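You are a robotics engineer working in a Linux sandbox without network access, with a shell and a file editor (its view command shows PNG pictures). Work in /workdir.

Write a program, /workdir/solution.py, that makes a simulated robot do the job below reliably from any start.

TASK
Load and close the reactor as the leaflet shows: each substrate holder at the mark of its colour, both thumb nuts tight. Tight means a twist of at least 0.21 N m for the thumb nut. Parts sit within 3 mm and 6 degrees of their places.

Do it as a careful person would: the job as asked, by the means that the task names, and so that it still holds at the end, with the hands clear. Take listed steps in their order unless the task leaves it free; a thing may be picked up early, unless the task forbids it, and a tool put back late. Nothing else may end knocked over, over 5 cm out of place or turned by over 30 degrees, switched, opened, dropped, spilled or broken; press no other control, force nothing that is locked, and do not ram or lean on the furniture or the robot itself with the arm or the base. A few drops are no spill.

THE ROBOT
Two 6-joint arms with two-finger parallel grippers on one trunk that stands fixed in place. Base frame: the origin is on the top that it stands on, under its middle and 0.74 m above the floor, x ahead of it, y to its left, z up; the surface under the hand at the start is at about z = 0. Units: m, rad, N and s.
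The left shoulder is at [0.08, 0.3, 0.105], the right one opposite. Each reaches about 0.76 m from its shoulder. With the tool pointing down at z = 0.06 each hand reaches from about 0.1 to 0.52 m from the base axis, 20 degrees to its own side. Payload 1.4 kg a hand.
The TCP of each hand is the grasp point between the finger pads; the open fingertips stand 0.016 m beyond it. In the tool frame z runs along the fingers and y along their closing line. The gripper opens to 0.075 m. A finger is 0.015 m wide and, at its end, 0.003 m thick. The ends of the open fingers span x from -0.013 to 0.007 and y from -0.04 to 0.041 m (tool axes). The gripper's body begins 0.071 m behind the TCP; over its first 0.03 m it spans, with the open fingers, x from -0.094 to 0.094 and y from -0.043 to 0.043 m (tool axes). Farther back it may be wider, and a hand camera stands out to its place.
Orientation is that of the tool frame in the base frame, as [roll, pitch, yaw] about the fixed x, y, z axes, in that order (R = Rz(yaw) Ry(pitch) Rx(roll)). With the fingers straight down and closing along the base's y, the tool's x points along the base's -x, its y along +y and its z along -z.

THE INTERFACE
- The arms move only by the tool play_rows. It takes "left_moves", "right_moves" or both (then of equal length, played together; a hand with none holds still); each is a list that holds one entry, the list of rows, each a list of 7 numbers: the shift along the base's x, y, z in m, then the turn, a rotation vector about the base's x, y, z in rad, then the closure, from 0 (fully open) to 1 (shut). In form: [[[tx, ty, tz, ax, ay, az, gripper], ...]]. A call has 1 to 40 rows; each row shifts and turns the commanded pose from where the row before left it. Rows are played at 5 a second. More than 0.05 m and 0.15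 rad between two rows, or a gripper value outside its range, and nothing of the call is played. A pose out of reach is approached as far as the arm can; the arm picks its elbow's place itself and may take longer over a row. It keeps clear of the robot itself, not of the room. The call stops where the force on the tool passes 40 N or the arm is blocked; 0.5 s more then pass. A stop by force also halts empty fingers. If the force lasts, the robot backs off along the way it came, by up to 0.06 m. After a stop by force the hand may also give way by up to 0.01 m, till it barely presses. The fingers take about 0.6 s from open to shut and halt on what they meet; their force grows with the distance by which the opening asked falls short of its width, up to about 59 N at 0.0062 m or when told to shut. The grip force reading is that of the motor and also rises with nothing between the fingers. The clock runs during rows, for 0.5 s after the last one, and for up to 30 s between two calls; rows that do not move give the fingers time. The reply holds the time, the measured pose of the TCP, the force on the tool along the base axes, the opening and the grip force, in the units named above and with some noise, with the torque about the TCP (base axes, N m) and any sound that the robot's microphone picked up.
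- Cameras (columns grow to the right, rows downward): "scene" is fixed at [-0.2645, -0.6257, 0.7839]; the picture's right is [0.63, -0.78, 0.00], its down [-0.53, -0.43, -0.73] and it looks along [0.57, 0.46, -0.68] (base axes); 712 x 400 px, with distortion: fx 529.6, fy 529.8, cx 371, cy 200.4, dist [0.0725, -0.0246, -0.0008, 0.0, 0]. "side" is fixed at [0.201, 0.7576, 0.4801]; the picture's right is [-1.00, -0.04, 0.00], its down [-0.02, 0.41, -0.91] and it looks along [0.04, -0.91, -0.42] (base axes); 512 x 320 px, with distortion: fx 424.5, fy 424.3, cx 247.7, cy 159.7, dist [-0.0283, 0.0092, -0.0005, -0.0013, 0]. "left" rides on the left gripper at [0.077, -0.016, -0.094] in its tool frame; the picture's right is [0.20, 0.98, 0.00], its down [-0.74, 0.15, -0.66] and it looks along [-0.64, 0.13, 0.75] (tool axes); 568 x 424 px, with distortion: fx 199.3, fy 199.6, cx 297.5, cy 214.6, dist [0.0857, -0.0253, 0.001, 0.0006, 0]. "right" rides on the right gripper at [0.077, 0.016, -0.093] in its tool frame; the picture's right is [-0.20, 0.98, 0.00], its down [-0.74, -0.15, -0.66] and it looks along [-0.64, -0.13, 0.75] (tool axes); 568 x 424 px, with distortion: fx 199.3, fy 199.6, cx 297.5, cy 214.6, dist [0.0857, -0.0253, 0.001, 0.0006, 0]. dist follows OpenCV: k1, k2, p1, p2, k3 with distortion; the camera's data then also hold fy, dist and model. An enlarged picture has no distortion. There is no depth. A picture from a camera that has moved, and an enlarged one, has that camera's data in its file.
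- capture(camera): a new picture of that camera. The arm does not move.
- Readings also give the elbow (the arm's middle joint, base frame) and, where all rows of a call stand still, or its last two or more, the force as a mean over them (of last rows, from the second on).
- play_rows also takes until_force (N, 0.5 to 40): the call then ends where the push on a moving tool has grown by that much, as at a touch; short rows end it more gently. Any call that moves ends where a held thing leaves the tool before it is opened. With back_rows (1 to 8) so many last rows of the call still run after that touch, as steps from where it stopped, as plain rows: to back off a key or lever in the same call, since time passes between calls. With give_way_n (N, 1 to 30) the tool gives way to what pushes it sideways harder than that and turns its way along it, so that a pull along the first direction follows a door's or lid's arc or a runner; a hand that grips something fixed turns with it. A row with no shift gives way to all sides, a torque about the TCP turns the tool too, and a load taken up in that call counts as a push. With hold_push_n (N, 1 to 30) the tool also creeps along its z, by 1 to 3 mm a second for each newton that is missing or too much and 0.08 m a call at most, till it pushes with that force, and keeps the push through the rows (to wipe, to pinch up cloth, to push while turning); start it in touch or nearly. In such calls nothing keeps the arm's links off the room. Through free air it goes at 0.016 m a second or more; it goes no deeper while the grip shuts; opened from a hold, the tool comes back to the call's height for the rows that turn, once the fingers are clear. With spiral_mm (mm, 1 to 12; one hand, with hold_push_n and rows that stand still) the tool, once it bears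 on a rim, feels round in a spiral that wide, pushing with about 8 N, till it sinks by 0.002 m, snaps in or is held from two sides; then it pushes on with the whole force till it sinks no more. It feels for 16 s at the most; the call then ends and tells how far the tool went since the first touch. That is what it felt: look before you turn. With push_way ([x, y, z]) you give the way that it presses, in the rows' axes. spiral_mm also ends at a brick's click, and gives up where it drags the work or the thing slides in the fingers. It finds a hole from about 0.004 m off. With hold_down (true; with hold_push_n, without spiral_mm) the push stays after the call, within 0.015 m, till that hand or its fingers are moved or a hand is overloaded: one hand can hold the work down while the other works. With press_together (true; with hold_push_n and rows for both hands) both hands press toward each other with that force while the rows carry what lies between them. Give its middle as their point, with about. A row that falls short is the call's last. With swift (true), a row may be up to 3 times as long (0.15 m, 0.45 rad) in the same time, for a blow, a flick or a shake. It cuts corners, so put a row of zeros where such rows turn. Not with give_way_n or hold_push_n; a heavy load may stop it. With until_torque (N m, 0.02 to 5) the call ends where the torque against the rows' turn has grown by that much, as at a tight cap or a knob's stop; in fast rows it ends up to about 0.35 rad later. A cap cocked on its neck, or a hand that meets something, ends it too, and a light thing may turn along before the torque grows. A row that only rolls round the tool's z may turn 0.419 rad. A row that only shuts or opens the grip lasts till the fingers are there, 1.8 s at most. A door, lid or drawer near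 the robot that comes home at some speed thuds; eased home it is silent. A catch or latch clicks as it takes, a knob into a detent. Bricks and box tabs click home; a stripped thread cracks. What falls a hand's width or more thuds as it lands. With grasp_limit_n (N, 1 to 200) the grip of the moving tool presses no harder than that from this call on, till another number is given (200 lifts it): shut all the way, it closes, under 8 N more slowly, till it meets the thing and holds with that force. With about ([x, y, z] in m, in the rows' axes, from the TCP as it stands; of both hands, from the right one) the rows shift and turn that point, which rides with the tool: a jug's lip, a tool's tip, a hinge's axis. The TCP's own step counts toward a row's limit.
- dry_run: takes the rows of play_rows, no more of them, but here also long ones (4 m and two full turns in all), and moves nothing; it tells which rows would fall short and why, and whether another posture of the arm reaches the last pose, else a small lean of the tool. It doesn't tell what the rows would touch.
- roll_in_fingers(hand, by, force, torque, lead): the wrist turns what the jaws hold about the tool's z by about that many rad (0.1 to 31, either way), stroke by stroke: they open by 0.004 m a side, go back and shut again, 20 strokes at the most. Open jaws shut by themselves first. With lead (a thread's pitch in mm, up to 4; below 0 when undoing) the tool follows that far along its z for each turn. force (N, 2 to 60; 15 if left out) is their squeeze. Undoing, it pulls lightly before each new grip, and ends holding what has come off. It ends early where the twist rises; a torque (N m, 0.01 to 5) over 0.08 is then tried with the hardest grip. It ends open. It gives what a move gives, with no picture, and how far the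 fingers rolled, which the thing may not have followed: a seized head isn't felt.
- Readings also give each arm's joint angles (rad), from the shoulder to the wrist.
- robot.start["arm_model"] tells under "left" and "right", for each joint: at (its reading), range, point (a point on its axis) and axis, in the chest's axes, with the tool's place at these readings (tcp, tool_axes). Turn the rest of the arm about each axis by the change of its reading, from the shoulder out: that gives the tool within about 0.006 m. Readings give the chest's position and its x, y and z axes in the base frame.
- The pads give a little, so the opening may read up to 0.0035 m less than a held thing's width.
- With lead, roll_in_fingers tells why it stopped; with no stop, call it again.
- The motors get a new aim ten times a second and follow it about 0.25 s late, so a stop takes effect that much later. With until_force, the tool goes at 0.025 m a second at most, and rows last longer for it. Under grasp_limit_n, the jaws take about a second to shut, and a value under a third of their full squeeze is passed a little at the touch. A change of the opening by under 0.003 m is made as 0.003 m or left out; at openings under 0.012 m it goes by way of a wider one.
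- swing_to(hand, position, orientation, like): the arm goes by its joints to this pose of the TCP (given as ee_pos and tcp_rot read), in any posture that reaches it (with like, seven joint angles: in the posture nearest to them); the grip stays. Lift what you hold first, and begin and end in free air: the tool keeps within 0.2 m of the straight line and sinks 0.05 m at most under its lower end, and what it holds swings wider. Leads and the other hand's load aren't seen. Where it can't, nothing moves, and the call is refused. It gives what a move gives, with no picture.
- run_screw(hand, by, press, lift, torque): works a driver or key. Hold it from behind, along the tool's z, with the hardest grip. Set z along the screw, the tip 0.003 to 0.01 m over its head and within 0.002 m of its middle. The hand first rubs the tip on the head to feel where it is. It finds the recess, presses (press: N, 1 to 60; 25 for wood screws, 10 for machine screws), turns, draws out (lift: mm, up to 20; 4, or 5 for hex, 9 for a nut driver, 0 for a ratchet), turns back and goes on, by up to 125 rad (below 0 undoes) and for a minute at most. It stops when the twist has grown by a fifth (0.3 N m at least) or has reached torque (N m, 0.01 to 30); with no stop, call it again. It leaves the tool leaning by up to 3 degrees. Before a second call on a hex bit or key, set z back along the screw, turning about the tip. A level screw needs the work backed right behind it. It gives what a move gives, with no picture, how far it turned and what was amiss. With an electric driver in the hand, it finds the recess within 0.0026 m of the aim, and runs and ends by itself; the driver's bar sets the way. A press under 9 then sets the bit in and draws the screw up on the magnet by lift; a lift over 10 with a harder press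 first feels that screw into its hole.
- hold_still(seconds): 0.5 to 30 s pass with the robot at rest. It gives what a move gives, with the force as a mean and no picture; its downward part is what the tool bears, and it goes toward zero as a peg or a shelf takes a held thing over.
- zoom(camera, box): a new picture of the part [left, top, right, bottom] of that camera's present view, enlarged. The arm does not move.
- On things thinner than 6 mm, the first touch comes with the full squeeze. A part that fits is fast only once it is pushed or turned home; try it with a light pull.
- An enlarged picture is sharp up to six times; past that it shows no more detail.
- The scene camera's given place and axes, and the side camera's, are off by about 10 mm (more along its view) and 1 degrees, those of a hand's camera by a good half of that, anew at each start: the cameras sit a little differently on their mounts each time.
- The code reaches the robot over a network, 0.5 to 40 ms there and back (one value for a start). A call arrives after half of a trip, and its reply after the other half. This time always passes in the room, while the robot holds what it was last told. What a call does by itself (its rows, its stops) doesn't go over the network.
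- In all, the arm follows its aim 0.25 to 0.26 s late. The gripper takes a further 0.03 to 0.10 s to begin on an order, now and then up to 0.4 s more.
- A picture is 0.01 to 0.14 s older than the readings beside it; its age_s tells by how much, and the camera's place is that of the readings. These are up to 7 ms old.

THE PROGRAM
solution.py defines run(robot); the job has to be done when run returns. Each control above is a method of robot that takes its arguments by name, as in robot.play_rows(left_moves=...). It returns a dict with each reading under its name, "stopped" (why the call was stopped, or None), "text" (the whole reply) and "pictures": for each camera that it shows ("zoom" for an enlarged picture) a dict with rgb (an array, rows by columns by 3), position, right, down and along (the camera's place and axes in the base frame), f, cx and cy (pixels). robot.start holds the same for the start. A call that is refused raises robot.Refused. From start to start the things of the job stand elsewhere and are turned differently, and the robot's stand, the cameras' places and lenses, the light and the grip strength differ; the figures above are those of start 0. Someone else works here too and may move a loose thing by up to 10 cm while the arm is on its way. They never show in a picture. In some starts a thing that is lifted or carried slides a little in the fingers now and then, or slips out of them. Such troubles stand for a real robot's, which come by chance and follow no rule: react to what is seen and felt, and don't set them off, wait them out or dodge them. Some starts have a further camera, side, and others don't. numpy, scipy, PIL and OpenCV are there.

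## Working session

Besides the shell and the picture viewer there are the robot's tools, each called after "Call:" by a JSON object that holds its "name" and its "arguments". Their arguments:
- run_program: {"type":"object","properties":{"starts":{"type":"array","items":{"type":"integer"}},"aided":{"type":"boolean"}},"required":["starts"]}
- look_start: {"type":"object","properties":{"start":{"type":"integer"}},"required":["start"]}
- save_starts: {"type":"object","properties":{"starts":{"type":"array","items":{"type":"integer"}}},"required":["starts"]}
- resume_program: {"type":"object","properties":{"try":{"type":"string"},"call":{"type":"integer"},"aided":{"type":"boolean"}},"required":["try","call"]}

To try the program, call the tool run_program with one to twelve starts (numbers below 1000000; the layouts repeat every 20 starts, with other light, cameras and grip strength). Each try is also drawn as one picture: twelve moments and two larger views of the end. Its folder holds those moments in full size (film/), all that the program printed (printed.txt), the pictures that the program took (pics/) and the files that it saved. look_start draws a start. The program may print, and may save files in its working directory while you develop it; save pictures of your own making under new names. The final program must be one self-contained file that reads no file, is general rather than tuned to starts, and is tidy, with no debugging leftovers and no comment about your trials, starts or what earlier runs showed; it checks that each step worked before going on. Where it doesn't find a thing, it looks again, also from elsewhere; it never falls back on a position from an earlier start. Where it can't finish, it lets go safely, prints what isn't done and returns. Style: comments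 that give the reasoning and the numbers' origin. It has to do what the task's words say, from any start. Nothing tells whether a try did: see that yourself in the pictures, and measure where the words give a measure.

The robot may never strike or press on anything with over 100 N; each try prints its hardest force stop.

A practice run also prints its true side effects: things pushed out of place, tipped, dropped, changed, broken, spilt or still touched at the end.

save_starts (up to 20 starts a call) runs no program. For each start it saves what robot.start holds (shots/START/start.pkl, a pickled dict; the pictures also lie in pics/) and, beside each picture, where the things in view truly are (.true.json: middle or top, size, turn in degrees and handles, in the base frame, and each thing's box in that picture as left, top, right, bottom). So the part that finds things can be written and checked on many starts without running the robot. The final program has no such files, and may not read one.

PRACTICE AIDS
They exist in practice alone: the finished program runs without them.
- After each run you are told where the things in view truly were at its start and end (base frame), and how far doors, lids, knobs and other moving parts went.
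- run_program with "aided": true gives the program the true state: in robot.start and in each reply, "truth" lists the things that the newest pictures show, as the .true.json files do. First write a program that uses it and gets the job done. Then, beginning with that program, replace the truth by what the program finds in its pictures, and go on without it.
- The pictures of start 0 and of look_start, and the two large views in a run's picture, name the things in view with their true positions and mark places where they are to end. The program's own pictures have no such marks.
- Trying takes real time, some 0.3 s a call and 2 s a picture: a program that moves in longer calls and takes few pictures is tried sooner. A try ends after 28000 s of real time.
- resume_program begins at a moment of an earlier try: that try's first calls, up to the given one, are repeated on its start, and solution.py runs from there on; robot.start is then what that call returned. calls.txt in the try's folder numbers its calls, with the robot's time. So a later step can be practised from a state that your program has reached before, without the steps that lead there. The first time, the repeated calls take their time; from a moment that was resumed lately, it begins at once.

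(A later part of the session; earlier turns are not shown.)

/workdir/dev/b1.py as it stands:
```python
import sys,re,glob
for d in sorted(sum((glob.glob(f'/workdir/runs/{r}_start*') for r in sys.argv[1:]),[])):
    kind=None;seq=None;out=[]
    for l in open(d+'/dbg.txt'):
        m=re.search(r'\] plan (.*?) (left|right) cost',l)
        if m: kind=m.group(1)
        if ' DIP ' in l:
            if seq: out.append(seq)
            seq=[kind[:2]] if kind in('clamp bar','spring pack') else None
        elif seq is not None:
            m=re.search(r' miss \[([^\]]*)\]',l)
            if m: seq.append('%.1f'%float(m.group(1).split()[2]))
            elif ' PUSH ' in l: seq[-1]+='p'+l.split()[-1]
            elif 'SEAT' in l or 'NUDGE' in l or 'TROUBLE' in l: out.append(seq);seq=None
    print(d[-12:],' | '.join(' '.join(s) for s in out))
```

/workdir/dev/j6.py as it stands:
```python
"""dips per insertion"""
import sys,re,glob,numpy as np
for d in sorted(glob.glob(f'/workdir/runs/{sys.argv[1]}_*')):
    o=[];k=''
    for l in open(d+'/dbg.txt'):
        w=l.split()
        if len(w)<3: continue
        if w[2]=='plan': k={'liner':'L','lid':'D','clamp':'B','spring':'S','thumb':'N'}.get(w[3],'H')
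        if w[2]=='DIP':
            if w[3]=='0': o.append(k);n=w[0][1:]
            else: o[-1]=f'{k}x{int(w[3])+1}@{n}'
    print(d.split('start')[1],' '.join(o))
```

Call:
{"name": "run_program", "arguments": {"starts": [132,140,141,143,147,148,150,151,153,155,156,158]}}

```text
start 132: the program ran to its end; ended at 2018 s after 1063 calls; force stops 0; side effects: none; picture: runs/035_start132/film.png
truly, at the start (base frame, m): reactor block middle [0.318, -0.089, 0.058], turned -107.0 degrees; white liner middle [0.383, 0.269, 0.034], turned -88.0 degrees; blue substrate holder middle [0.252, 0.201, 0.038], turned -44.0 degrees; liner lid middle [0.308, 0.266, 0.021], turned -88.0 degrees; white liner middle [0.419, 0.206, 0.034], turned 178.0 degrees; orange substrate holder middle [0.206, 0.141, 0.038], turned -107.0 degrees; liner lid middle [0.311, 0.193, 0.021], turned -88.0 degrees; white liner middle [0.389, 0.123, 0.034], turned -88.0 degrees; green substrate holder middle [0.22, 0.281, 0.038], turned -147.0 degrees; liner lid middle [0.297, 0.12, 0.021], turned 2.0 degrees; clamp bar middle [0.367, -0.429, 0.024], turned -89.0 degrees; disc spring pack middle [0.268, -0.269, 0.006], turned 128.0 degrees; disc spring pack middle [0.244, -0.378, 0.014], turned 9.0 degrees; thumb nut middle [0.321, -0.423, 0.017], turned 6.0 degrees; thumb nut middle [0.191, -0.429, 0.009], turned -66.0 degrees; reactor leaflet middle [0.573, -0.301, 0.133], turned -89.0 degrees
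truly, at the end (base frame, m): reactor block middle [0.317, -0.089, 0.058], turned -106.0 degrees; white liner middle [0.301, -0.142, 0.046], turned 157.0 degrees; liner lid middle [0.301, -0.142, 0.077], turned 133.0 degrees; white liner middle [0.317, -0.088, 0.046], turned 105.0 degrees; liner lid middle [0.316, -0.089, 0.077], turned -110.0 degrees; white liner middle [0.332, -0.035, 0.046], turned 35.0 degrees; green substrate holder middle [0.3, -0.142, 0.054], turned -80.0 degrees; clamp bar middle [0.316, -0.088, 0.093], turned 74.0 degrees; disc spring pack middle [0.344, 0.006, 0.103], turned -37.0 degrees; disc spring pack middle [0.29, -0.184, 0.102], turned 172.0 degrees; thumb nut middle [0.344, 0.005, 0.118], turned 2.0 degrees; thumb nut middle [0.289, -0.183, 0.117], turned -177.0 degrees; blue t-shirt middle [0.237, 0.473, 0.044], its own corners (two of the hem, then the upper outer ends) [[0.143, 0.464, 0.003], [0.247, 0.491, 0.002], [0.156, 0.344, 0.012], [0.168, 0.532, 0.001]], the middle of its top edge [0.347, 0.44, 0.005], 12% lying open; clamp board middle [0.317, -0.429, 0.01], turned -89.0 degrees; yellow lens cloth middle [0.23, -0.682, 0.022], its own corners [[0.196, -0.601, 0.001], [0.187, -0.674, 0.018], [0.246, -0.815, 0.001], [0.199, -0.698, 0.028]], 18% lying open; liner board middle [0.311, 0.193, 0.004], turned -88.0 degrees
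The reactor is loaded and closed.

start 140: the program ran to its end; ended at 1976 s after 1086 calls; force stops 0; side effects: none; picture: runs/035_start140/film.png
truly, at the start (base frame, m): reactor block middle [0.291, -0.193, 0.058], turned 179.0 degrees; white liner middle [0.416, 0.227, 0.034], turned 11.0 degrees; blue substrate holder middle [0.24, 0.14, 0.038], turned -96.0 degrees; liner lid middle [0.298, 0.206, 0.021], turned -179.0 degrees; white liner middle [0.389, 0.124, 0.034], turned -96.0 degrees; orange substrate holder middle [0.232, 0.068, 0.038], turned -96.0 degrees; liner lid middle [0.315, 0.132, 0.021], turned -96.0 degrees; white liner middle [0.381, 0.051, 0.034], turned -96.0 degrees; green substrate holder middle [0.248, 0.213, 0.038], turned -96.0 degrees; liner lid middle [0.306, 0.06, 0.021], turned -96.0 degrees; clamp bar middle [0.353, -0.397, 0.024], turned -82.0 degrees; disc spring pack middle [0.218, -0.315, 0.014], turned -123.0 degrees; disc spring pack middle [0.3, -0.407, 0.014], turned -101.0 degrees; thumb nut middle [0.232, -0.491, 0.017], turned -163.0 degrees; thumb nut middle [0.3, -0.505, 0.017], turned -16.0 degrees; clamp board middle [0.304, -0.404, 0.01], turned -82.0 degrees
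truly, at the end (base frame, m): reactor block middle [0.291, -0.193, 0.058], turned 179.0 degrees; white liner middle [0.235, -0.192, 0.046], turned -77.0 degrees; blue substrate holder middle [0.347, -0.194, 0.054], turned -143.0 degrees; liner lid middle [0.234, -0.192, 0.077], turned -143.0 degrees; white liner middle [0.291, -0.193, 0.046], turned -103.0 degrees; orange substrate holder middle [0.29, -0.194, 0.054], turned -152.0 degrees; liner lid middle [0.291, -0.193, 0.077], turned -103.0 degrees; white liner middle [0.347, -0.194, 0.046], turned -152.0 degrees; green substrate holder middle [0.236, -0.192, 0.054], turned 172.0 degrees; liner lid middle [0.347, -0.195, 0.077], turned -130.0 degrees; clamp bar middle [0.291, -0.194, 0.093], turned -1.0 degrees; disc spring pack middle [0.389, -0.196, 0.103], turned 45.0 degrees; disc spring pack middle [0.192, -0.191, 0.103], turned -57.0 degrees; thumb nut middle [0.193, -0.191, 0.117], turned 140.0 degrees; thumb nut middle [0.389, -0.195, 0.117], turned 86.0 degrees; blue t-shirt middle [0.237, 0.423, 0.044], its own corners (two of the hem, then the upper outer ends) [[0.143, 0.414, 0.003], [0.247, 0.441, 0.002], [0.156, 0.294, 0.012], [0.168, 0.482, 0.001]], the middle of its top edge [0.347, 0.39, 0.005], 12% lying open
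Looking again: the lid has been moved.
The reactor is loaded and closed.

start 141: the program ran to its end; ended at 1959 s after 1081 calls; force stops 0; side effects: none; picture: runs/035_start141/film.png
truly, at the start (base frame, m): reactor block middle [0.323, -0.102, 0.058], turned 71.0 degrees; white liner middle [0.367, 0.278, 0.034], turned 39.0 degrees; blue substrate holder middle [0.224, 0.197, 0.038], turned -35.0 degrees; liner lid middle [0.285, 0.256, 0.021], turned 108.0 degrees; white liner middle [0.38, 0.186, 0.034], turned -94.0 degrees; orange substrate holder middle [0.23, 0.097, 0.038], turned -90.0 degrees; liner lid middle [0.305, 0.17, 0.021], turned -90.0 degrees; white liner middle [0.458, 0.127, 0.018], turned 95.0 degrees; green substrate holder middle [0.23, 0.243, 0.038], turned -90.0 degrees; liner lid middle [0.305, 0.097, 0.021], turned -90.0 degrees; clamp bar middle [0.345, -0.385, 0.024], turned -90.0 degrees; disc spring pack middle [0.255, -0.295, 0.014], turned -90.0 degrees; disc spring pack middle [0.405, -0.306, 0.006], turned -21.0 degrees; thumb nut middle [0.198, -0.37, 0.013], turned -31.0 degrees; thumb nut middle [0.286, -0.479, 0.017], turned -145.0 degrees; reactor leaflet middle [0.562, -0.307, 0.133], turned -84.0 degrees
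truly, at the end (base frame, m): reactor block middle [0.323, -0.102, 0.058], turned 72.0 degrees; white liner middle [0.323, -0.102, 0.046], turned -78.0 degrees; liner lid middle [0.34, -0.049, 0.077], turned -117.0 degrees; white liner middle [0.305, -0.155, 0.046], turned -155.0 degrees; orange substrate holder middle [0.323, -0.103, 0.054], turned 102.0 degrees; liner lid middle [0.323, -0.102, 0.077], turned -50.0 degrees; white liner middle [0.341, -0.049, 0.046], turned -179.0 degrees; liner lid middle [0.305, -0.155, 0.077], turned -129.0 degrees; clamp bar middle [0.323, -0.103, 0.093], turned 72.0 degrees; disc spring pack middle [0.292, -0.195, 0.103], turned -41.0 degrees; disc spring pack middle [0.354, -0.009, 0.103], turned 34.0 degrees; thumb nut middle [0.354, -0.009, 0.117], turned 97.0 degrees; thumb nut middle [0.292, -0.195, 0.117], turned -53.0 degrees; blue t-shirt middle [0.237, 0.473, 0.044], its own corners (two of the hem, then the upper outer ends) [[0.143, 0.464, 0.003], [0.247, 0.491, 0.002], [0.156, 0.344, 0.012], [0.168, 0.532, 0.001]], the middle of its top edge [0.347, 0.44, 0.005], 12% lying open; clamp board middle [0.295, -0.385, 0.01], turned -90.0 degrees; yellow lens cloth middle [0.23, -0.682, 0.022], its own corners [[0.196, -0.601, 0.001], [0.187, -0.674, 0.018], [0.246, -0.815, 0.001], [0.199, -0.698, 0.028]], 18% lying open
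The reactor is loaded and closed.

start 143: the program ran to its end; ended at 1848 s after 999 calls; force stops 0; side effects: none; picture: runs/035_start143/film.png
truly, at the start (base frame, m): reactor block middle [0.298, -0.094, 0.058], turned -88.0 degrees; white liner middle [0.379, 0.224, 0.034], turned 140.0 degrees; blue substrate holder middle [0.217, 0.2, 0.038], turned -63.0 degrees; liner lid middle [0.284, 0.288, 0.019], turned 27.0 degrees; white liner middle [0.401, 0.155, 0.034], turned 87.0 degrees; orange substrate holder middle [0.23, 0.097, 0.038], turned -90.0 degrees; liner lid middle [0.305, 0.17, 0.021], turned -90.0 degrees; white liner middle [0.38, 0.097, 0.034], turned -90.0 degrees; green substrate holder middle [0.214, 0.257, 0.038], turned -115.0 degrees; liner lid middle [0.305, 0.097, 0.021], turned -90.0 degrees; clamp bar middle [0.31, -0.372, 0.024], turned -87.0 degrees; disc spring pack middle [0.216, -0.286, 0.014], turned -87.0 degrees; disc spring pack middle [0.402, -0.371, 0.006], turned 101.0 degrees; thumb nut middle [0.411, -0.428, 0.009], turned -120.0 degrees; thumb nut middle [0.224, -0.466, 0.017], turned -87.0 degrees; reactor leaflet middle [0.568, -0.332, 0.133], turned -93.0 degrees
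truly, at the end (base frame, m): reactor block middle [0.298, -0.094, 0.058], turned -88.0 degrees; white liner middle [0.3, -0.149, 0.046], turned 37.0 degrees; liner lid middle [0.3, -0.149, 0.078], turned -125.0 degrees; white liner middle [0.299, -0.093, 0.046], turned 56.0 degrees; orange substrate holder middle [0.298, -0.093, 0.054], turned 95.0 degrees; liner lid middle [0.298, -0.093, 0.078], turned 85.0 degrees; white liner middle [0.296, -0.038, 0.046], turned 41.0 degrees; green substrate holder middle [0.301, -0.15, 0.054], turned -8.0 degrees; liner lid middle [0.296, -0.037, 0.078], turned -100.0 degrees; clamp bar middle [0.298, -0.093, 0.094], turned 92.0 degrees; disc spring pack middle [0.3, -0.192, 0.103], turned 91.0 degrees; disc spring pack middle [0.295, 0.004, 0.103], turned 4.0 degrees; thumb nut middle [0.296, 0.004, 0.118], turned -179.0 degrees; thumb nut middle [0.301, -0.192, 0.118], turned 8.0 degrees; blue t-shirt middle [0.237, 0.473, 0.044], its own corners (two of the hem, then the upper outer ends) [[0.143, 0.464, 0.003], [0.247, 0.491, 0.002], [0.156, 0.344, 0.012], [0.168, 0.532, 0.001]], the middle of its top edge [0.347, 0.44, 0.005], 12% lying open; clamp board middle [0.26, -0.374, 0.01], turned -87.0 degrees
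The reactor is loaded and closed.

start 147: the program ran to its end; ended at 1992 s after 1109 calls; force stops 0; side effects: none; picture: runs/035_start147/film.png
truly, at the start (base frame, m): reactor block middle [0.324, 0.018, 0.058], turned -168.0 degrees; white liner middle [0.435, 0.353, 0.034], turned 141.0 degrees; blue substrate holder middle [0.281, 0.298, 0.038], turned 84.0 degrees; liner lid middle [0.355, 0.343, 0.021], turned -90.0 degrees; white liner middle [0.461, 0.272, 0.034], turned -143.0 degrees; orange substrate holder middle [0.257, 0.244, 0.038], turned -151.0 degrees; liner lid middle [0.38, 0.272, 0.021], turned -24.0 degrees; white liner middle [0.43, 0.197, 0.034], turned -90.0 degrees; green substrate holder middle [0.323, 0.414, 0.012], turned 179.0 degrees; liner lid middle [0.355, 0.197, 0.021], turned -90.0 degrees; clamp bar middle [0.395, -0.285, 0.024], turned -90.0 degrees; disc spring pack middle [0.24, -0.186, 0.011], turned -85.0 degrees; disc spring pack middle [0.246, -0.248, 0.01], turned -77.0 degrees; thumb nut middle [0.245, -0.357, 0.01], turned 166.0 degrees; thumb nut middle [0.305, -0.375, 0.017], turned -90.0 degrees; liner board middle [0.355, 0.27, 0.004], turned -90.0 degrees
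truly, at the end (base frame, m): reactor block middle [0.324, 0.018, 0.058], turned -168.0 degrees; white liner middle [0.269, 0.007, 0.046], turned 78.0 degrees; blue substrate holder middle [0.378, 0.031, 0.054], turned 47.0 degrees; liner lid middle [0.269, 0.007, 0.077], turned -61.0 degrees; white liner middle [0.324, 0.019, 0.046], turned 169.0 degrees; orange substrate holder middle [0.324, 0.018, 0.054], turned 25.0 degrees; liner lid middle [0.324, 0.019, 0.077], turned 126.0 degrees; white liner middle [0.379, 0.031, 0.046], turned 43.0 degrees; green substrate holder middle [0.269, 0.007, 0.054], turned 101.0 degrees; liner lid middle [0.378, 0.031, 0.077], turned 46.0 degrees; clamp bar middle [0.323, 0.018, 0.093], turned 12.0 degrees; disc spring pack middle [0.228, -0.002, 0.103], turned -95.0 degrees; disc spring pack middle [0.419, 0.039, 0.103], turned -106.0 degrees; thumb nut middle [0.42, 0.039, 0.117], turned 148.0 degrees; blue t-shirt middle [0.287, 0.572, 0.044], its own corners (two of the hem, then the upper outer ends) [[0.193, 0.564, 0.003], [0.297, 0.591, 0.002], [0.207, 0.443, 0.012], [0.218, 0.632, 0.001]], the middle of its top edge [0.397, 0.54, 0.005], 12% lying open; yellow lens cloth middle [0.28, -0.582, 0.022], its own corners [[0.246, -0.501, 0.001], [0.237, -0.574, 0.018], [0.296, -0.715, 0.001], [0.249, -0.598, 0.028]], 18% lying open
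Looking again: the lid is not where it was.
The reactor is loaded and closed.

start 148: the program ran to its end; ended at 1857 s after 1014 calls; force stops 0; side effects: none; picture: runs/035_start148/film.png
truly, at the start (base frame, m): reactor block middle [0.326, -0.048, 0.058], turned 94.0 degrees; white liner middle [0.421, 0.3, 0.034], turned -85.0 degrees; blue substrate holder middle [0.278, 0.215, 0.038], turned -85.0 degrees; liner lid middle [0.347, 0.294, 0.021], turned -85.0 degrees; white liner middle [0.428, 0.228, 0.034], turned -85.0 degrees; orange substrate holder middle [0.207, 0.15, 0.012], turned 91.0 degrees; liner lid middle [0.353, 0.221, 0.021], turned -85.0 degrees; white liner middle [0.434, 0.155, 0.034], turned -85.0 degrees; green substrate holder middle [0.255, 0.28, 0.038], turned 53.0 degrees; liner lid middle [0.359, 0.149, 0.021], turned -85.0 degrees; clamp bar middle [0.411, -0.327, 0.024], turned -86.0 degrees; disc spring pack middle [0.315, -0.244, 0.014], turned -86.0 degrees; disc spring pack middle [0.242, -0.275, 0.006], turned 132.0 degrees; thumb nut middle [0.241, -0.354, 0.009], turned -40.0 degrees; thumb nut middle [0.277, -0.418, 0.017], turned 81.0 degrees; clamp board middle [0.361, -0.331, 0.01], turned -86.0 degrees
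truly, at the end (base frame, m): reactor block middle [0.326, -0.048, 0.058], turned 94.0 degrees; white liner middle [0.323, 0.008, 0.046], turned -118.0 degrees; blue substrate holder middle [0.33, -0.105, 0.054], turned 177.0 degrees; liner lid middle [0.323, 0.008, 0.078], turned -121.0 degrees; white liner middle [0.326, -0.048, 0.046], turned -139.0 degrees; orange substrate holder middle [0.325, -0.05, 0.054], turned -133.0 degrees; liner lid middle [0.326, -0.048, 0.077], turned 85.0 degrees; white liner middle [0.33, -0.103, 0.046], turned -125.0 degrees; green substrate holder middle [0.322, 0.007, 0.054], turned 163.0 degrees; liner lid middle [0.33, -0.103, 0.077], turned -76.0 degrees; clamp bar middle [0.326, -0.048, 0.093], turned 94.0 degrees; disc spring pack middle [0.32, 0.051, 0.103], turned 123.0 degrees; disc spring pack middle [0.333, -0.146, 0.102], turned -61.0 degrees; thumb nut middle [0.333, -0.146, 0.117], turned 75.0 degrees; thumb nut middle [0.32, 0.05, 0.118], turned -137.0 degrees; blue t-shirt middle [0.287, 0.523, 0.044], its own corners (two of the hem, then the upper outer ends) [[0.193, 0.514, 0.003], [0.297, 0.541, 0.002], [0.206, 0.394, 0.012], [0.218, 0.582, 0.001]], the middle of its top edge [0.397, 0.49, 0.005], 12% lying open
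Looking again: the spring pack is not where it was.
The reactor is loaded and closed.

start 150: the program ran to its end; ended at 1998 s after 1093 calls; force stops 0; side effects: none; picture: runs/035_start150/film.png
truly, at the start (base frame, m): reactor block middle [0.354, -0.241, 0.058], turned -2.0 degrees; white liner middle [0.465, 0.271, 0.018], turned 178.0 degrees; blue substrate holder middle [0.407, 0.161, 0.038], turned 112.0 degrees; liner lid middle [0.264, 0.12, 0.021], turned 98.0 degrees; white liner middle [0.503, 0.096, 0.018], turned 82.0 degrees; orange substrate holder middle [0.28, 0.047, 0.038], turned -90.0 degrees; liner lid middle [0.355, 0.12, 0.021], turned -90.0 degrees; white liner middle [0.43, 0.047, 0.034], turned -90.0 degrees; green substrate holder middle [0.262, 0.206, 0.038], turned -133.0 degrees; liner lid middle [0.368, 0.046, 0.021], turned -116.0 degrees; clamp bar middle [0.4, -0.443, 0.024], turned -88.0 degrees; disc spring pack middle [0.242, -0.335, 0.006], turned 68.0 degrees; disc spring pack middle [0.447, -0.422, 0.011], turned -139.0 degrees; thumb nut middle [0.349, -0.463, 0.017], turned -49.0 degrees; thumb nut middle [0.266, -0.522, 0.017], turned 71.0 degrees; blue t-shirt middle [0.287, 0.423, 0.044], its own corners (two of the hem, then the upper outer ends) [[0.193, 0.414, 0.003], [0.297, 0.441, 0.002], [0.206, 0.294, 0.012], [0.218, 0.482, 0.001]], the middle of its top edge [0.397, 0.39, 0.005], 12% lying open
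truly, at the end (base frame, m): reactor block middle [0.354, -0.241, 0.058], turned -2.0 degrees; white liner middle [0.41, -0.243, 0.046], turned 135.0 degrees; blue substrate holder middle [0.297, -0.24, 0.054], turned -177.0 degrees; liner lid middle [0.41, -0.243, 0.077], turned -98.0 degrees; white liner middle [0.354, -0.241, 0.046], turned -41.0 degrees; orange substrate holder middle [0.355, -0.242, 0.054], turned 79.0 degrees; liner lid middle [0.353, -0.241, 0.077], turned -113.0 degrees; white liner middle [0.298, -0.239, 0.046], turned -161.0 degrees; green substrate holder middle [0.411, -0.244, 0.054], turned 130.0 degrees; liner lid middle [0.298, -0.24, 0.077], turned -112.0 degrees; clamp bar middle [0.354, -0.241, 0.093], turned -1.0 degrees; disc spring pack middle [0.255, -0.238, 0.103], turned 143.0 degrees; disc spring pack middle [0.451, -0.244, 0.103], turned 133.0 degrees; thumb nut middle [0.256, -0.238, 0.117], turned 120.0 degrees; thumb nut middle [0.452, -0.244, 0.117], turned 70.0 degrees; blue t-shirt middle [0.287, 0.423, 0.044], its own corners (two of the hem, then the upper outer ends) [[0.193, 0.414, 0.003], [0.297, 0.441, 0.002], [0.206, 0.294, 0.012], [0.218, 0.482, 0.001]], the middle of its top edge [0.397, 0.39, 0.005], 12% lying open
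The reactor is loaded and closed.

start 151: the program ran to its end; ended at 2078 s after 1157 calls; force stops 0; side effects: none; picture: runs/035_start151/film.png
truly, at the start (base frame, m): reactor block middle [0.272, -0.108, 0.058], turned 15.0 degrees; white liner middle [0.388, 0.257, 0.034], turned -88.0 degrees; blue substrate holder middle [0.241, 0.178, 0.038], turned -88.0 degrees; liner lid middle [0.313, 0.28, 0.021], turned -154.0 degrees; white liner middle [0.391, 0.184, 0.034], turned -88.0 degrees; orange substrate holder middle [0.222, 0.121, 0.038], turned -66.0 degrees; liner lid middle [0.33, 0.182, 0.021], turned -31.0 degrees; white liner middle [0.393, 0.111, 0.034], turned -88.0 degrees; green substrate holder middle [0.251, 0.275, 0.038], turned -38.0 degrees; liner lid middle [0.318, 0.108, 0.021], turned -88.0 degrees; clamp bar middle [0.345, -0.385, 0.024], turned -90.0 degrees; disc spring pack middle [0.265, -0.286, 0.014], turned -87.0 degrees; disc spring pack middle [0.19, -0.346, 0.011], turned -83.0 degrees; thumb nut middle [0.255, -0.41, 0.017], turned -90.0 degrees; thumb nut middle [0.402, -0.385, 0.009], turned 79.0 degrees; reactor leaflet middle [0.554, -0.362, 0.133], turned -91.0 degrees
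truly, at the end (base frame, m): reactor block middle [0.272, -0.108, 0.058], turned 15.0 degrees; white liner middle [0.326, -0.094, 0.046], turned -83.0 degrees; blue substrate holder middle [0.218, -0.124, 0.054], turned -128.0 degrees; liner lid middle [0.326, -0.094, 0.077], turned 109.0 degrees; white liner middle [0.272, -0.108, 0.046], turned -131.0 degrees; orange substrate holder middle [0.271, -0.108, 0.054], turned 128.0 degrees; liner lid middle [0.272, -0.108, 0.077], turned 117.0 degrees; white liner middle [0.218, -0.123, 0.046], turned -127.0 degrees; green substrate holder middle [0.326, -0.095, 0.054], turned -137.0 degrees; liner lid middle [0.218, -0.123, 0.077], turned 79.0 degrees; clamp bar middle [0.272, -0.109, 0.093], turned 16.0 degrees; disc spring pack middle [0.178, -0.135, 0.102], turned -20.0 degrees; disc spring pack middle [0.366, -0.083, 0.103], turned -44.0 degrees; thumb nut middle [0.367, -0.082, 0.117], turned -56.0 degrees; thumb nut middle [0.178, -0.134, 0.117], turned -100.0 degrees; blue t-shirt middle [0.237, 0.473, 0.044], its own corners (two of the hem, then the upper outer ends) [[0.143, 0.464, 0.003], [0.247, 0.491, 0.002], [0.156, 0.344, 0.012], [0.168, 0.532, 0.001]], the middle of its top edge [0.347, 0.44, 0.005], 12% lying open
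Looking again: the lid does not lie as it did.
Looking again: the lid is not where it was.
Looking again: the right arm stopped: stopped in row 8 (right hand): the held thing left the tool; the commanded pose is now the measured one.
The reactor is loaded and closed.

start 153: the program ran to its end; ended at 1886 s after 1088 calls; force stops 0; side effects: none; picture: runs/035_start153/film.png
truly, at the start (base frame, m): reactor block middle [0.295, -0.017, 0.058], turned -36.0 degrees; white liner middle [0.38, 0.293, 0.034], turned -90.0 degrees; blue substrate holder middle [0.292, 0.275, 0.038], turned -66.0 degrees; liner lid middle [0.286, 0.339, 0.018], turned 175.0 degrees; white liner middle [0.38, 0.22, 0.034], turned -90.0 degrees; orange substrate holder middle [0.23, 0.227, 0.038], turned 25.0 degrees; liner lid middle [0.305, 0.22, 0.021], turned -90.0 degrees; white liner middle [0.38, 0.147, 0.034], turned -90.0 degrees; green substrate holder middle [0.223, 0.317, 0.038], turned 24.0 degrees; liner lid middle [0.305, 0.147, 0.021], turned -90.0 degrees; clamp bar middle [0.345, -0.335, 0.024], turned -90.0 degrees; disc spring pack middle [0.223, -0.217, 0.014], turned -77.0 degrees; disc spring pack middle [0.232, -0.273, 0.014], turned 99.0 degrees; thumb nut middle [0.395, -0.366, 0.01], turned -51.0 degrees; thumb nut middle [0.282, -0.392, 0.017], turned 74.0 degrees; reactor leaflet middle [0.551, -0.292, 0.133], turned -93.0 degrees
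truly, at the end (base frame, m): reactor block middle [0.295, -0.017, 0.058], turned -37.0 degrees; white liner middle [0.34, -0.05, 0.046], turned -141.0 degrees; blue substrate holder middle [0.249, 0.016, 0.054], turned 100.0 degrees; liner lid middle [0.34, -0.049, 0.077], turned 35.0 degrees; white liner middle [0.295, -0.017, 0.046], turned 75.0 degrees; orange substrate holder middle [0.295, -0.017, 0.054], turned 143.0 degrees; liner lid middle [0.295, -0.017, 0.077], turned -132.0 degrees; white liner middle [0.25, 0.016, 0.046], turned 40.0 degrees; green substrate holder middle [0.34, -0.05, 0.054], turned -78.0 degrees; liner lid middle [0.251, 0.016, 0.077], turned 48.0 degrees; clamp bar middle [0.295, -0.016, 0.093], turned 143.0 degrees; disc spring pack middle [0.373, -0.075, 0.103], turned 12.0 degrees; disc spring pack middle [0.216, 0.042, 0.103], turned 93.0 degrees; thumb nut middle [0.374, -0.075, 0.117], turned -177.0 degrees; thumb nut middle [0.217, 0.041, 0.117], turned -107.0 degrees; blue t-shirt middle [0.237, 0.523, 0.044], its own corners (two of the hem, then the upper outer ends) [[0.143, 0.514, 0.003], [0.247, 0.541, 0.002], [0.156, 0.394, 0.012], [0.168, 0.582, 0.001]], the middle of its top edge [0.347, 0.49, 0.005], 12% lying open
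The reactor is loaded and closed.

start 155: the program ran to its end; ended at 1836 s after 1056 calls; force stops 0; side effects: none; picture: runs/035_start155/film.png
truly, at the start (base frame, m): reactor block middle [0.256, -0.09, 0.058], turned -79.0 degrees; white liner middle [0.382, 0.262, 0.034], turned -82.0 degrees; blue substrate holder middle [0.214, 0.186, 0.038], turned 166.0 degrees; liner lid middle [0.3, 0.283, 0.021], turned 178.0 degrees; white liner middle [0.393, 0.19, 0.034], turned -82.0 degrees; orange substrate holder middle [0.255, 0.096, 0.038], turned -82.0 degrees; liner lid middle [0.319, 0.179, 0.021], turned -82.0 degrees; white liner middle [0.404, 0.118, 0.034], turned -82.0 degrees; green substrate holder middle [0.246, 0.267, 0.038], turned 75.0 degrees; liner lid middle [0.329, 0.107, 0.021], turned -82.0 degrees; clamp bar middle [0.369, -0.374, 0.024], turned -89.0 degrees; disc spring pack middle [0.278, -0.286, 0.014], turned -89.0 degrees; disc spring pack middle [0.237, -0.312, 0.014], turned -146.0 degrees; thumb nut middle [0.28, -0.401, 0.017], turned -89.0 degrees; thumb nut middle [0.223, -0.437, 0.013], turned 131.0 degrees; reactor leaflet middle [0.543, -0.364, 0.133], turned -92.0 degrees
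truly, at the end (base frame, m): reactor block middle [0.256, -0.09, 0.058], turned -79.0 degrees; white liner middle [0.267, -0.145, 0.046], turned -98.0 degrees; blue substrate holder middle [0.244, -0.034, 0.054], turned 128.0 degrees; liner lid middle [0.268, -0.144, 0.077], turned 35.0 degrees; white liner middle [0.256, -0.09, 0.046], turned -135.0 degrees; orange substrate holder middle [0.256, -0.092, 0.054], turned 122.0 degrees; liner lid middle [0.256, -0.09, 0.077], turned -111.0 degrees; white liner middle [0.244, -0.035, 0.046], turned 70.0 degrees; green substrate holder middle [0.268, -0.144, 0.054], turned -39.0 degrees; liner lid middle [0.244, -0.035, 0.077], turned 88.0 degrees; clamp bar middle [0.256, -0.09, 0.093], turned 102.0 degrees; disc spring pack middle [0.236, 0.006, 0.102], turned 47.0 degrees; disc spring pack middle [0.275, -0.185, 0.103], turned -77.0 degrees; thumb nut middle [0.236, 0.006, 0.117], turned 56.0 degrees; thumb nut middle [0.275, -0.186, 0.117], turned -40.0 degrees; blue t-shirt middle [0.237, 0.473, 0.044], its own corners (two of the hem, then the upper outer ends) [[0.143, 0.464, 0.003], [0.247, 0.491, 0.002], [0.156, 0.344, 0.012], [0.168, 0.532, 0.001]], the middle of its top edge [0.347, 0.44, 0.005], 12% lying open
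The reactor is loaded and closed.

start 156: the program ran to its end; ended at 2133 s after 1190 calls; force stops 0; side effects: none; picture: runs/035_start156/film.png
truly, at the start (base frame, m): reactor block middle [0.341, -0.052, 0.058], turned -7.0 degrees; white liner middle [0.284, 0.27, 0.034], turned -15.0 degrees; blue substrate holder middle [0.28, 0.22, 0.038], turned -90.0 degrees; liner lid middle [0.355, 0.293, 0.021], turned -90.0 degrees; white liner middle [0.43, 0.22, 0.034], turned -90.0 degrees; orange substrate holder middle [0.28, 0.147, 0.038], turned -90.0 degrees; liner lid middle [0.348, 0.154, 0.021], turned 143.0 degrees; white liner middle [0.505, 0.341, 0.018], turned -87.0 degrees; green substrate holder middle [0.315, 0.367, 0.012], turned 174.0 degrees; liner lid middle [0.423, 0.156, 0.021], turned -114.0 degrees; clamp bar middle [0.398, -0.303, 0.024], turned -84.0 degrees; disc spring pack middle [0.26, -0.215, 0.014], turned -105.0 degrees; disc spring pack middle [0.348, -0.333, 0.014], turned -66.0 degrees; thumb nut middle [0.262, -0.3, 0.017], turned 118.0 degrees; thumb nut middle [0.273, -0.41, 0.017], turned 9.0 degrees; clamp board middle [0.348, -0.308, 0.01], turned -84.0 degrees
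truly, at the end (base frame, m): reactor block middle [0.341, -0.052, 0.058], turned -7.0 degrees; white liner middle [0.341, -0.051, 0.046], turned -66.0 degrees; blue substrate holder middle [0.286, -0.046, 0.054], turned -112.0 degrees; liner lid middle [0.397, -0.058, 0.077], turned 153.0 degrees; white liner middle [0.285, -0.045, 0.046], turned -145.0 degrees; orange substrate holder middle [0.341, -0.051, 0.054], turned -100.0 degrees; liner lid middle [0.285, -0.045, 0.078], turned -50.0 degrees; white liner middle [0.396, -0.059, 0.046], turned 53.0 degrees; green substrate holder middle [0.397, -0.06, 0.054], turned 61.0 degrees; liner lid middle [0.341, -0.051, 0.077], turned -149.0 degrees; clamp bar middle [0.34, -0.051, 0.093], turned -7.0 degrees; disc spring pack middle [0.244, -0.04, 0.103], turned -157.0 degrees; disc spring pack middle [0.438, -0.063, 0.102], turned 123.0 degrees; thumb nut middle [0.243, -0.04, 0.118], turned 11.0 degrees; thumb nut middle [0.438, -0.064, 0.117], turned 46.0 degrees; blue t-shirt middle [0.287, 0.523, 0.044], its own corners (two of the hem, then the upper outer ends) [[0.193, 0.514, 0.004], [0.297, 0.541, 0.002], [0.207, 0.393, 0.012], [0.218, 0.582, 0.001]], the middle of its top edge [0.397, 0.49, 0.005], 12% lying open
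Looking again: the green holder does not lie as it did.
Looking again: the clamp bar is not in its place.
Looking again: the clamp bar is not in its place.
The reactor is loaded and closed.

start 158: the program ran to its end; ended at 1975 s after 1129 calls; force stops 1, the hardest at 44 N; side effects: none; picture: runs/035_start158/film.png
truly, at the start (base frame, m): reactor block middle [0.36, -0.057, 0.058], turned -122.0 degrees; white liner middle [0.506, 0.279, 0.018], turned 88.0 degrees; blue substrate holder middle [0.28, 0.22, 0.038], turned -90.0 degrees; liner lid middle [0.252, 0.336, 0.017], turned -168.0 degrees; white liner middle [0.43, 0.22, 0.034], turned -90.0 degrees; orange substrate holder middle [0.285, 0.177, 0.038], turned -179.0 degrees; liner lid middle [0.365, 0.217, 0.021], turned -173.0 degrees; white liner middle [0.461, 0.148, 0.034], turned 15.0 degrees; green substrate holder middle [0.257, 0.264, 0.038], turned 12.0 degrees; liner lid middle [0.355, 0.147, 0.021], turned -90.0 degrees; clamp bar middle [0.395, -0.335, 0.024], turned -90.0 degrees; disc spring pack middle [0.341, -0.436, 0.014], turned -116.0 degrees; disc spring pack middle [0.242, -0.27, 0.006], turned 25.0 degrees; thumb nut middle [0.279, -0.357, 0.017], turned -173.0 degrees; thumb nut middle [0.271, -0.429, 0.017], turned -156.0 degrees; liner board middle [0.355, 0.22, 0.004], turned -90.0 degrees
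truly, at the end (base frame, m): reactor block middle [0.378, -0.033, 0.058], turned -126.0 degrees; white liner middle [0.345, -0.078, 0.046], turned -163.0 degrees; blue substrate holder middle [0.411, 0.012, 0.054], turned -70.0 degrees; liner lid middle [0.344, -0.078, 0.078], turned 24.0 degrees; white liner middle [0.378, -0.032, 0.046], turned -140.0 degrees; orange substrate holder middle [0.379, -0.033, 0.054], turned 108.0 degrees; liner lid middle [0.378, -0.033, 0.078], turned 135.0 degrees; white liner middle [0.411, 0.013, 0.046], turned -157.0 degrees; green substrate holder middle [0.344, -0.079, 0.054], turned -93.0 degrees; liner lid middle [0.411, 0.012, 0.078], turned -100.0 degrees; clamp bar middle [0.377, -0.033, 0.094], turned 54.0 degrees; disc spring pack middle [0.435, 0.046, 0.103], turned 100.0 degrees; disc spring pack middle [0.319, -0.112, 0.104], turned -131.0 degrees; thumb nut middle [0.436, 0.047, 0.117], turned -10.0 degrees; thumb nut middle [0.32, -0.112, 0.118], turned 144.0 degrees; blue t-shirt middle [0.287, 0.523, 0.044], its own corners (two of the hem, then the upper outer ends) [[0.193, 0.514, 0.003], [0.297, 0.541, 0.002], [0.206, 0.394, 0.012], [0.218, 0.582, 0.001]], the middle of its top edge [0.397, 0.49, 0.005], 12% lying open
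Looking again: the liner has been moved.
Looking again: the right arm stopped: stopped in row 5 (right hand): the arm was blocked; the commanded pose is now the measured one.
Looking again: the right arm stopped: stopped in row 21 (right hand): the force on the tool passed its limit at 44 N (the readings are from after the stop); the commanded pose is now the measured one.
Looking again: the right arm stopped: stopped in row 9 (right hand): the arm was blocked; the commanded pose is now the measured one.
Looking again: the right arm stopped: out of reach.
The reactor is loaded and closed.
```

```bash
cd /workdir
grep -n "TROUBLE" runs/035_start{158,156,151,147}/dbg.txt | cut -c1-260; python dev/j6.py 035; python dev/b1.py 035
```

```text
runs/035_start158/dbg.txt:262:[269 484s] TROUBLE the liner has been moved work>advance>move_part>pick
runs/035_start158/dbg.txt:928:[782 1252s] TROUBLE the right arm stopped: stopped in row 5 (right hand): the arm was blocked; the commanded pose is now the measured one work>advance>move_part>insert>dip_in>start_thread>centre_on_tip>relax>steer>play
runs/035_start158/dbg.txt:951:[793 1271s] TROUBLE the right arm stopped: stopped in row 21 (right hand): the force on the tool passed its limit at 44 N (the readings are from after the stop); the commanded pose is now the measured one work>recover>free_hands>p
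runs/035_start158/dbg.txt:963:[798 1280s] TROUBLE the right arm stopped: stopped in row 9 (right hand): the arm was blocked; the commanded pose is now the measured one work>recover>free_hands>put_aside>set_down>go_to_first>follow>play
runs/035_start158/dbg.txt:1356:[995 1656s] TROUBLE the right arm stopped: out of reach work>advance>move_part>insert>let_go>rise>glide>steer>play
runs/035_start156/dbg.txt:454:[397 708s] TROUBLE the green holder does not lie as it did work>advance>move_part>pick
runs/035_start156/dbg.txt:858:[687 1201s] TROUBLE the clamp bar is not in its place work>advance>move_part>check_place
runs/035_start156/dbg.txt:869:[701 1224s] TROUBLE the clamp bar is not in its place work>recover>check_place
runs/035_start151/dbg.txt:575:[480 821s] TROUBLE the lid does not lie as it did work>advance>move_part>pick
runs/035_start151/dbg.txt:579:[489 836s] TROUBLE the lid is not where it was work>advance>move_part>inspect
runs/035_start151/dbg.txt:1011:[813 1327s] TROUBLE the right arm stopped: stopped in row 8 (right hand): the held thing left the tool; the commanded pose is now the measured one work>advance>move_part>insert>bring>go_to_first>follow>play
runs/035_start147/dbg.txt:617:[518 880s] TROUBLE the lid is not where it was work>advance>move_part>inspect
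132 L L L H H H D D D B S S N N
140 L L L H H H D D D Bx3@653 S S N N
141 L L L H H H D D D B S S Nx2@759 N
143 L L L H H H D D D B S S N N
147 L L L H H H D D D B S S N N
148 L L L H H H D D D B S S N N
150 L L L H H H D D D B S S N N
151 L L L H H H D D D Bx4@602 S S N N
153 L L L H H H D D D B S S Nx2@766 N
155 L L L H H H D D D B S S N Nx3@839
156 L L L H H H D D Dx2@596 B S S Nx2@893 N
158 L L L H H H D D D B S S N N N
035_start132 cl 7.4p0 20.4p0 24.9p3 25.0 | sp 1.5p5 17.0p5 18.8p5 16.9 | sp 8.0p0 17.8p5 19.0
035_start140 cl 0.7 -6.6 | cl 0.8p3 0.9 -6.2 -5.3 | cl 6.7p0 18.8p0 24.3p3 24.5 | sp 6.1p0 18.6p5 19.3 | sp 7.6p0 18.3p5 17.3
035_start141 cl 0.1p3 11.6p3 24.5p3 25.4p3 25.6 | sp 6.4p0 16.5p5 18.7p5 18.7 | sp 8.0p0 17.2p5 18.7
035_start143 cl 7.6p0 21.1p0 23.4p3 23.1 | sp 2.4p5 18.4p5 17.4 | sp 11.2p0 17.1p5 16.6
035_start147 cl 4.1p3 16.9p3 24.7p3 24.4 | sp 5.7p0 15.7p0 17.3p5 19.1p5 19.1 | sp 7.6p0 16.9p5 18.8p5 18.8
035_start148 cl 4.0p3 18.9p3 25.0p3 25.1 | sp 7.2p0 19.3p5 19.7 | sp 2.6p5 18.5p5 18.4
035_start150 cl 5.2p3 19.1p3 25.1p3 24.9 | sp 8.6p0 18.4p5 18.7 | sp 3.8p5 16.8p5 16.9
035_start151 cl 0.9p3 0.8 -3.1 | cl 1.4p3 1.6 -2.2 -5.0 | cl 0.6 -5.2 | cl 6.3p3 18.8p3 24.9p3 24.9 | sp 8.0p0 19.0p5 19.6 | sp 6.5p0 19.0p5 19.2
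035_start153 cl 3.2p3 14.4p3 25.6p3 25.5 | sp 6.9p0 19.5p5 19.5 | sp 4.0p5 18.4p5 18.4
035_start155 cl 6.0p0 18.6p0 23.3p3 23.6 | sp 6.7p0 18.7p5 18.8 | sp 6.1p0 18.6p5 18.3
035_start156 cl 6.1p0 18.4p0 18.3p3 20.7 | sp 7.6p0 17.7p5 19.1 | sp 6.9p0 19.1p5 19.5
035_start158 cl 0.2p3 13.4p3 24.7p3 25.4 | sp 0.9p5 18.7p5 19.0 | sp 8.3p0 15.8p0 18.2p5 20.2p5 21.4
```

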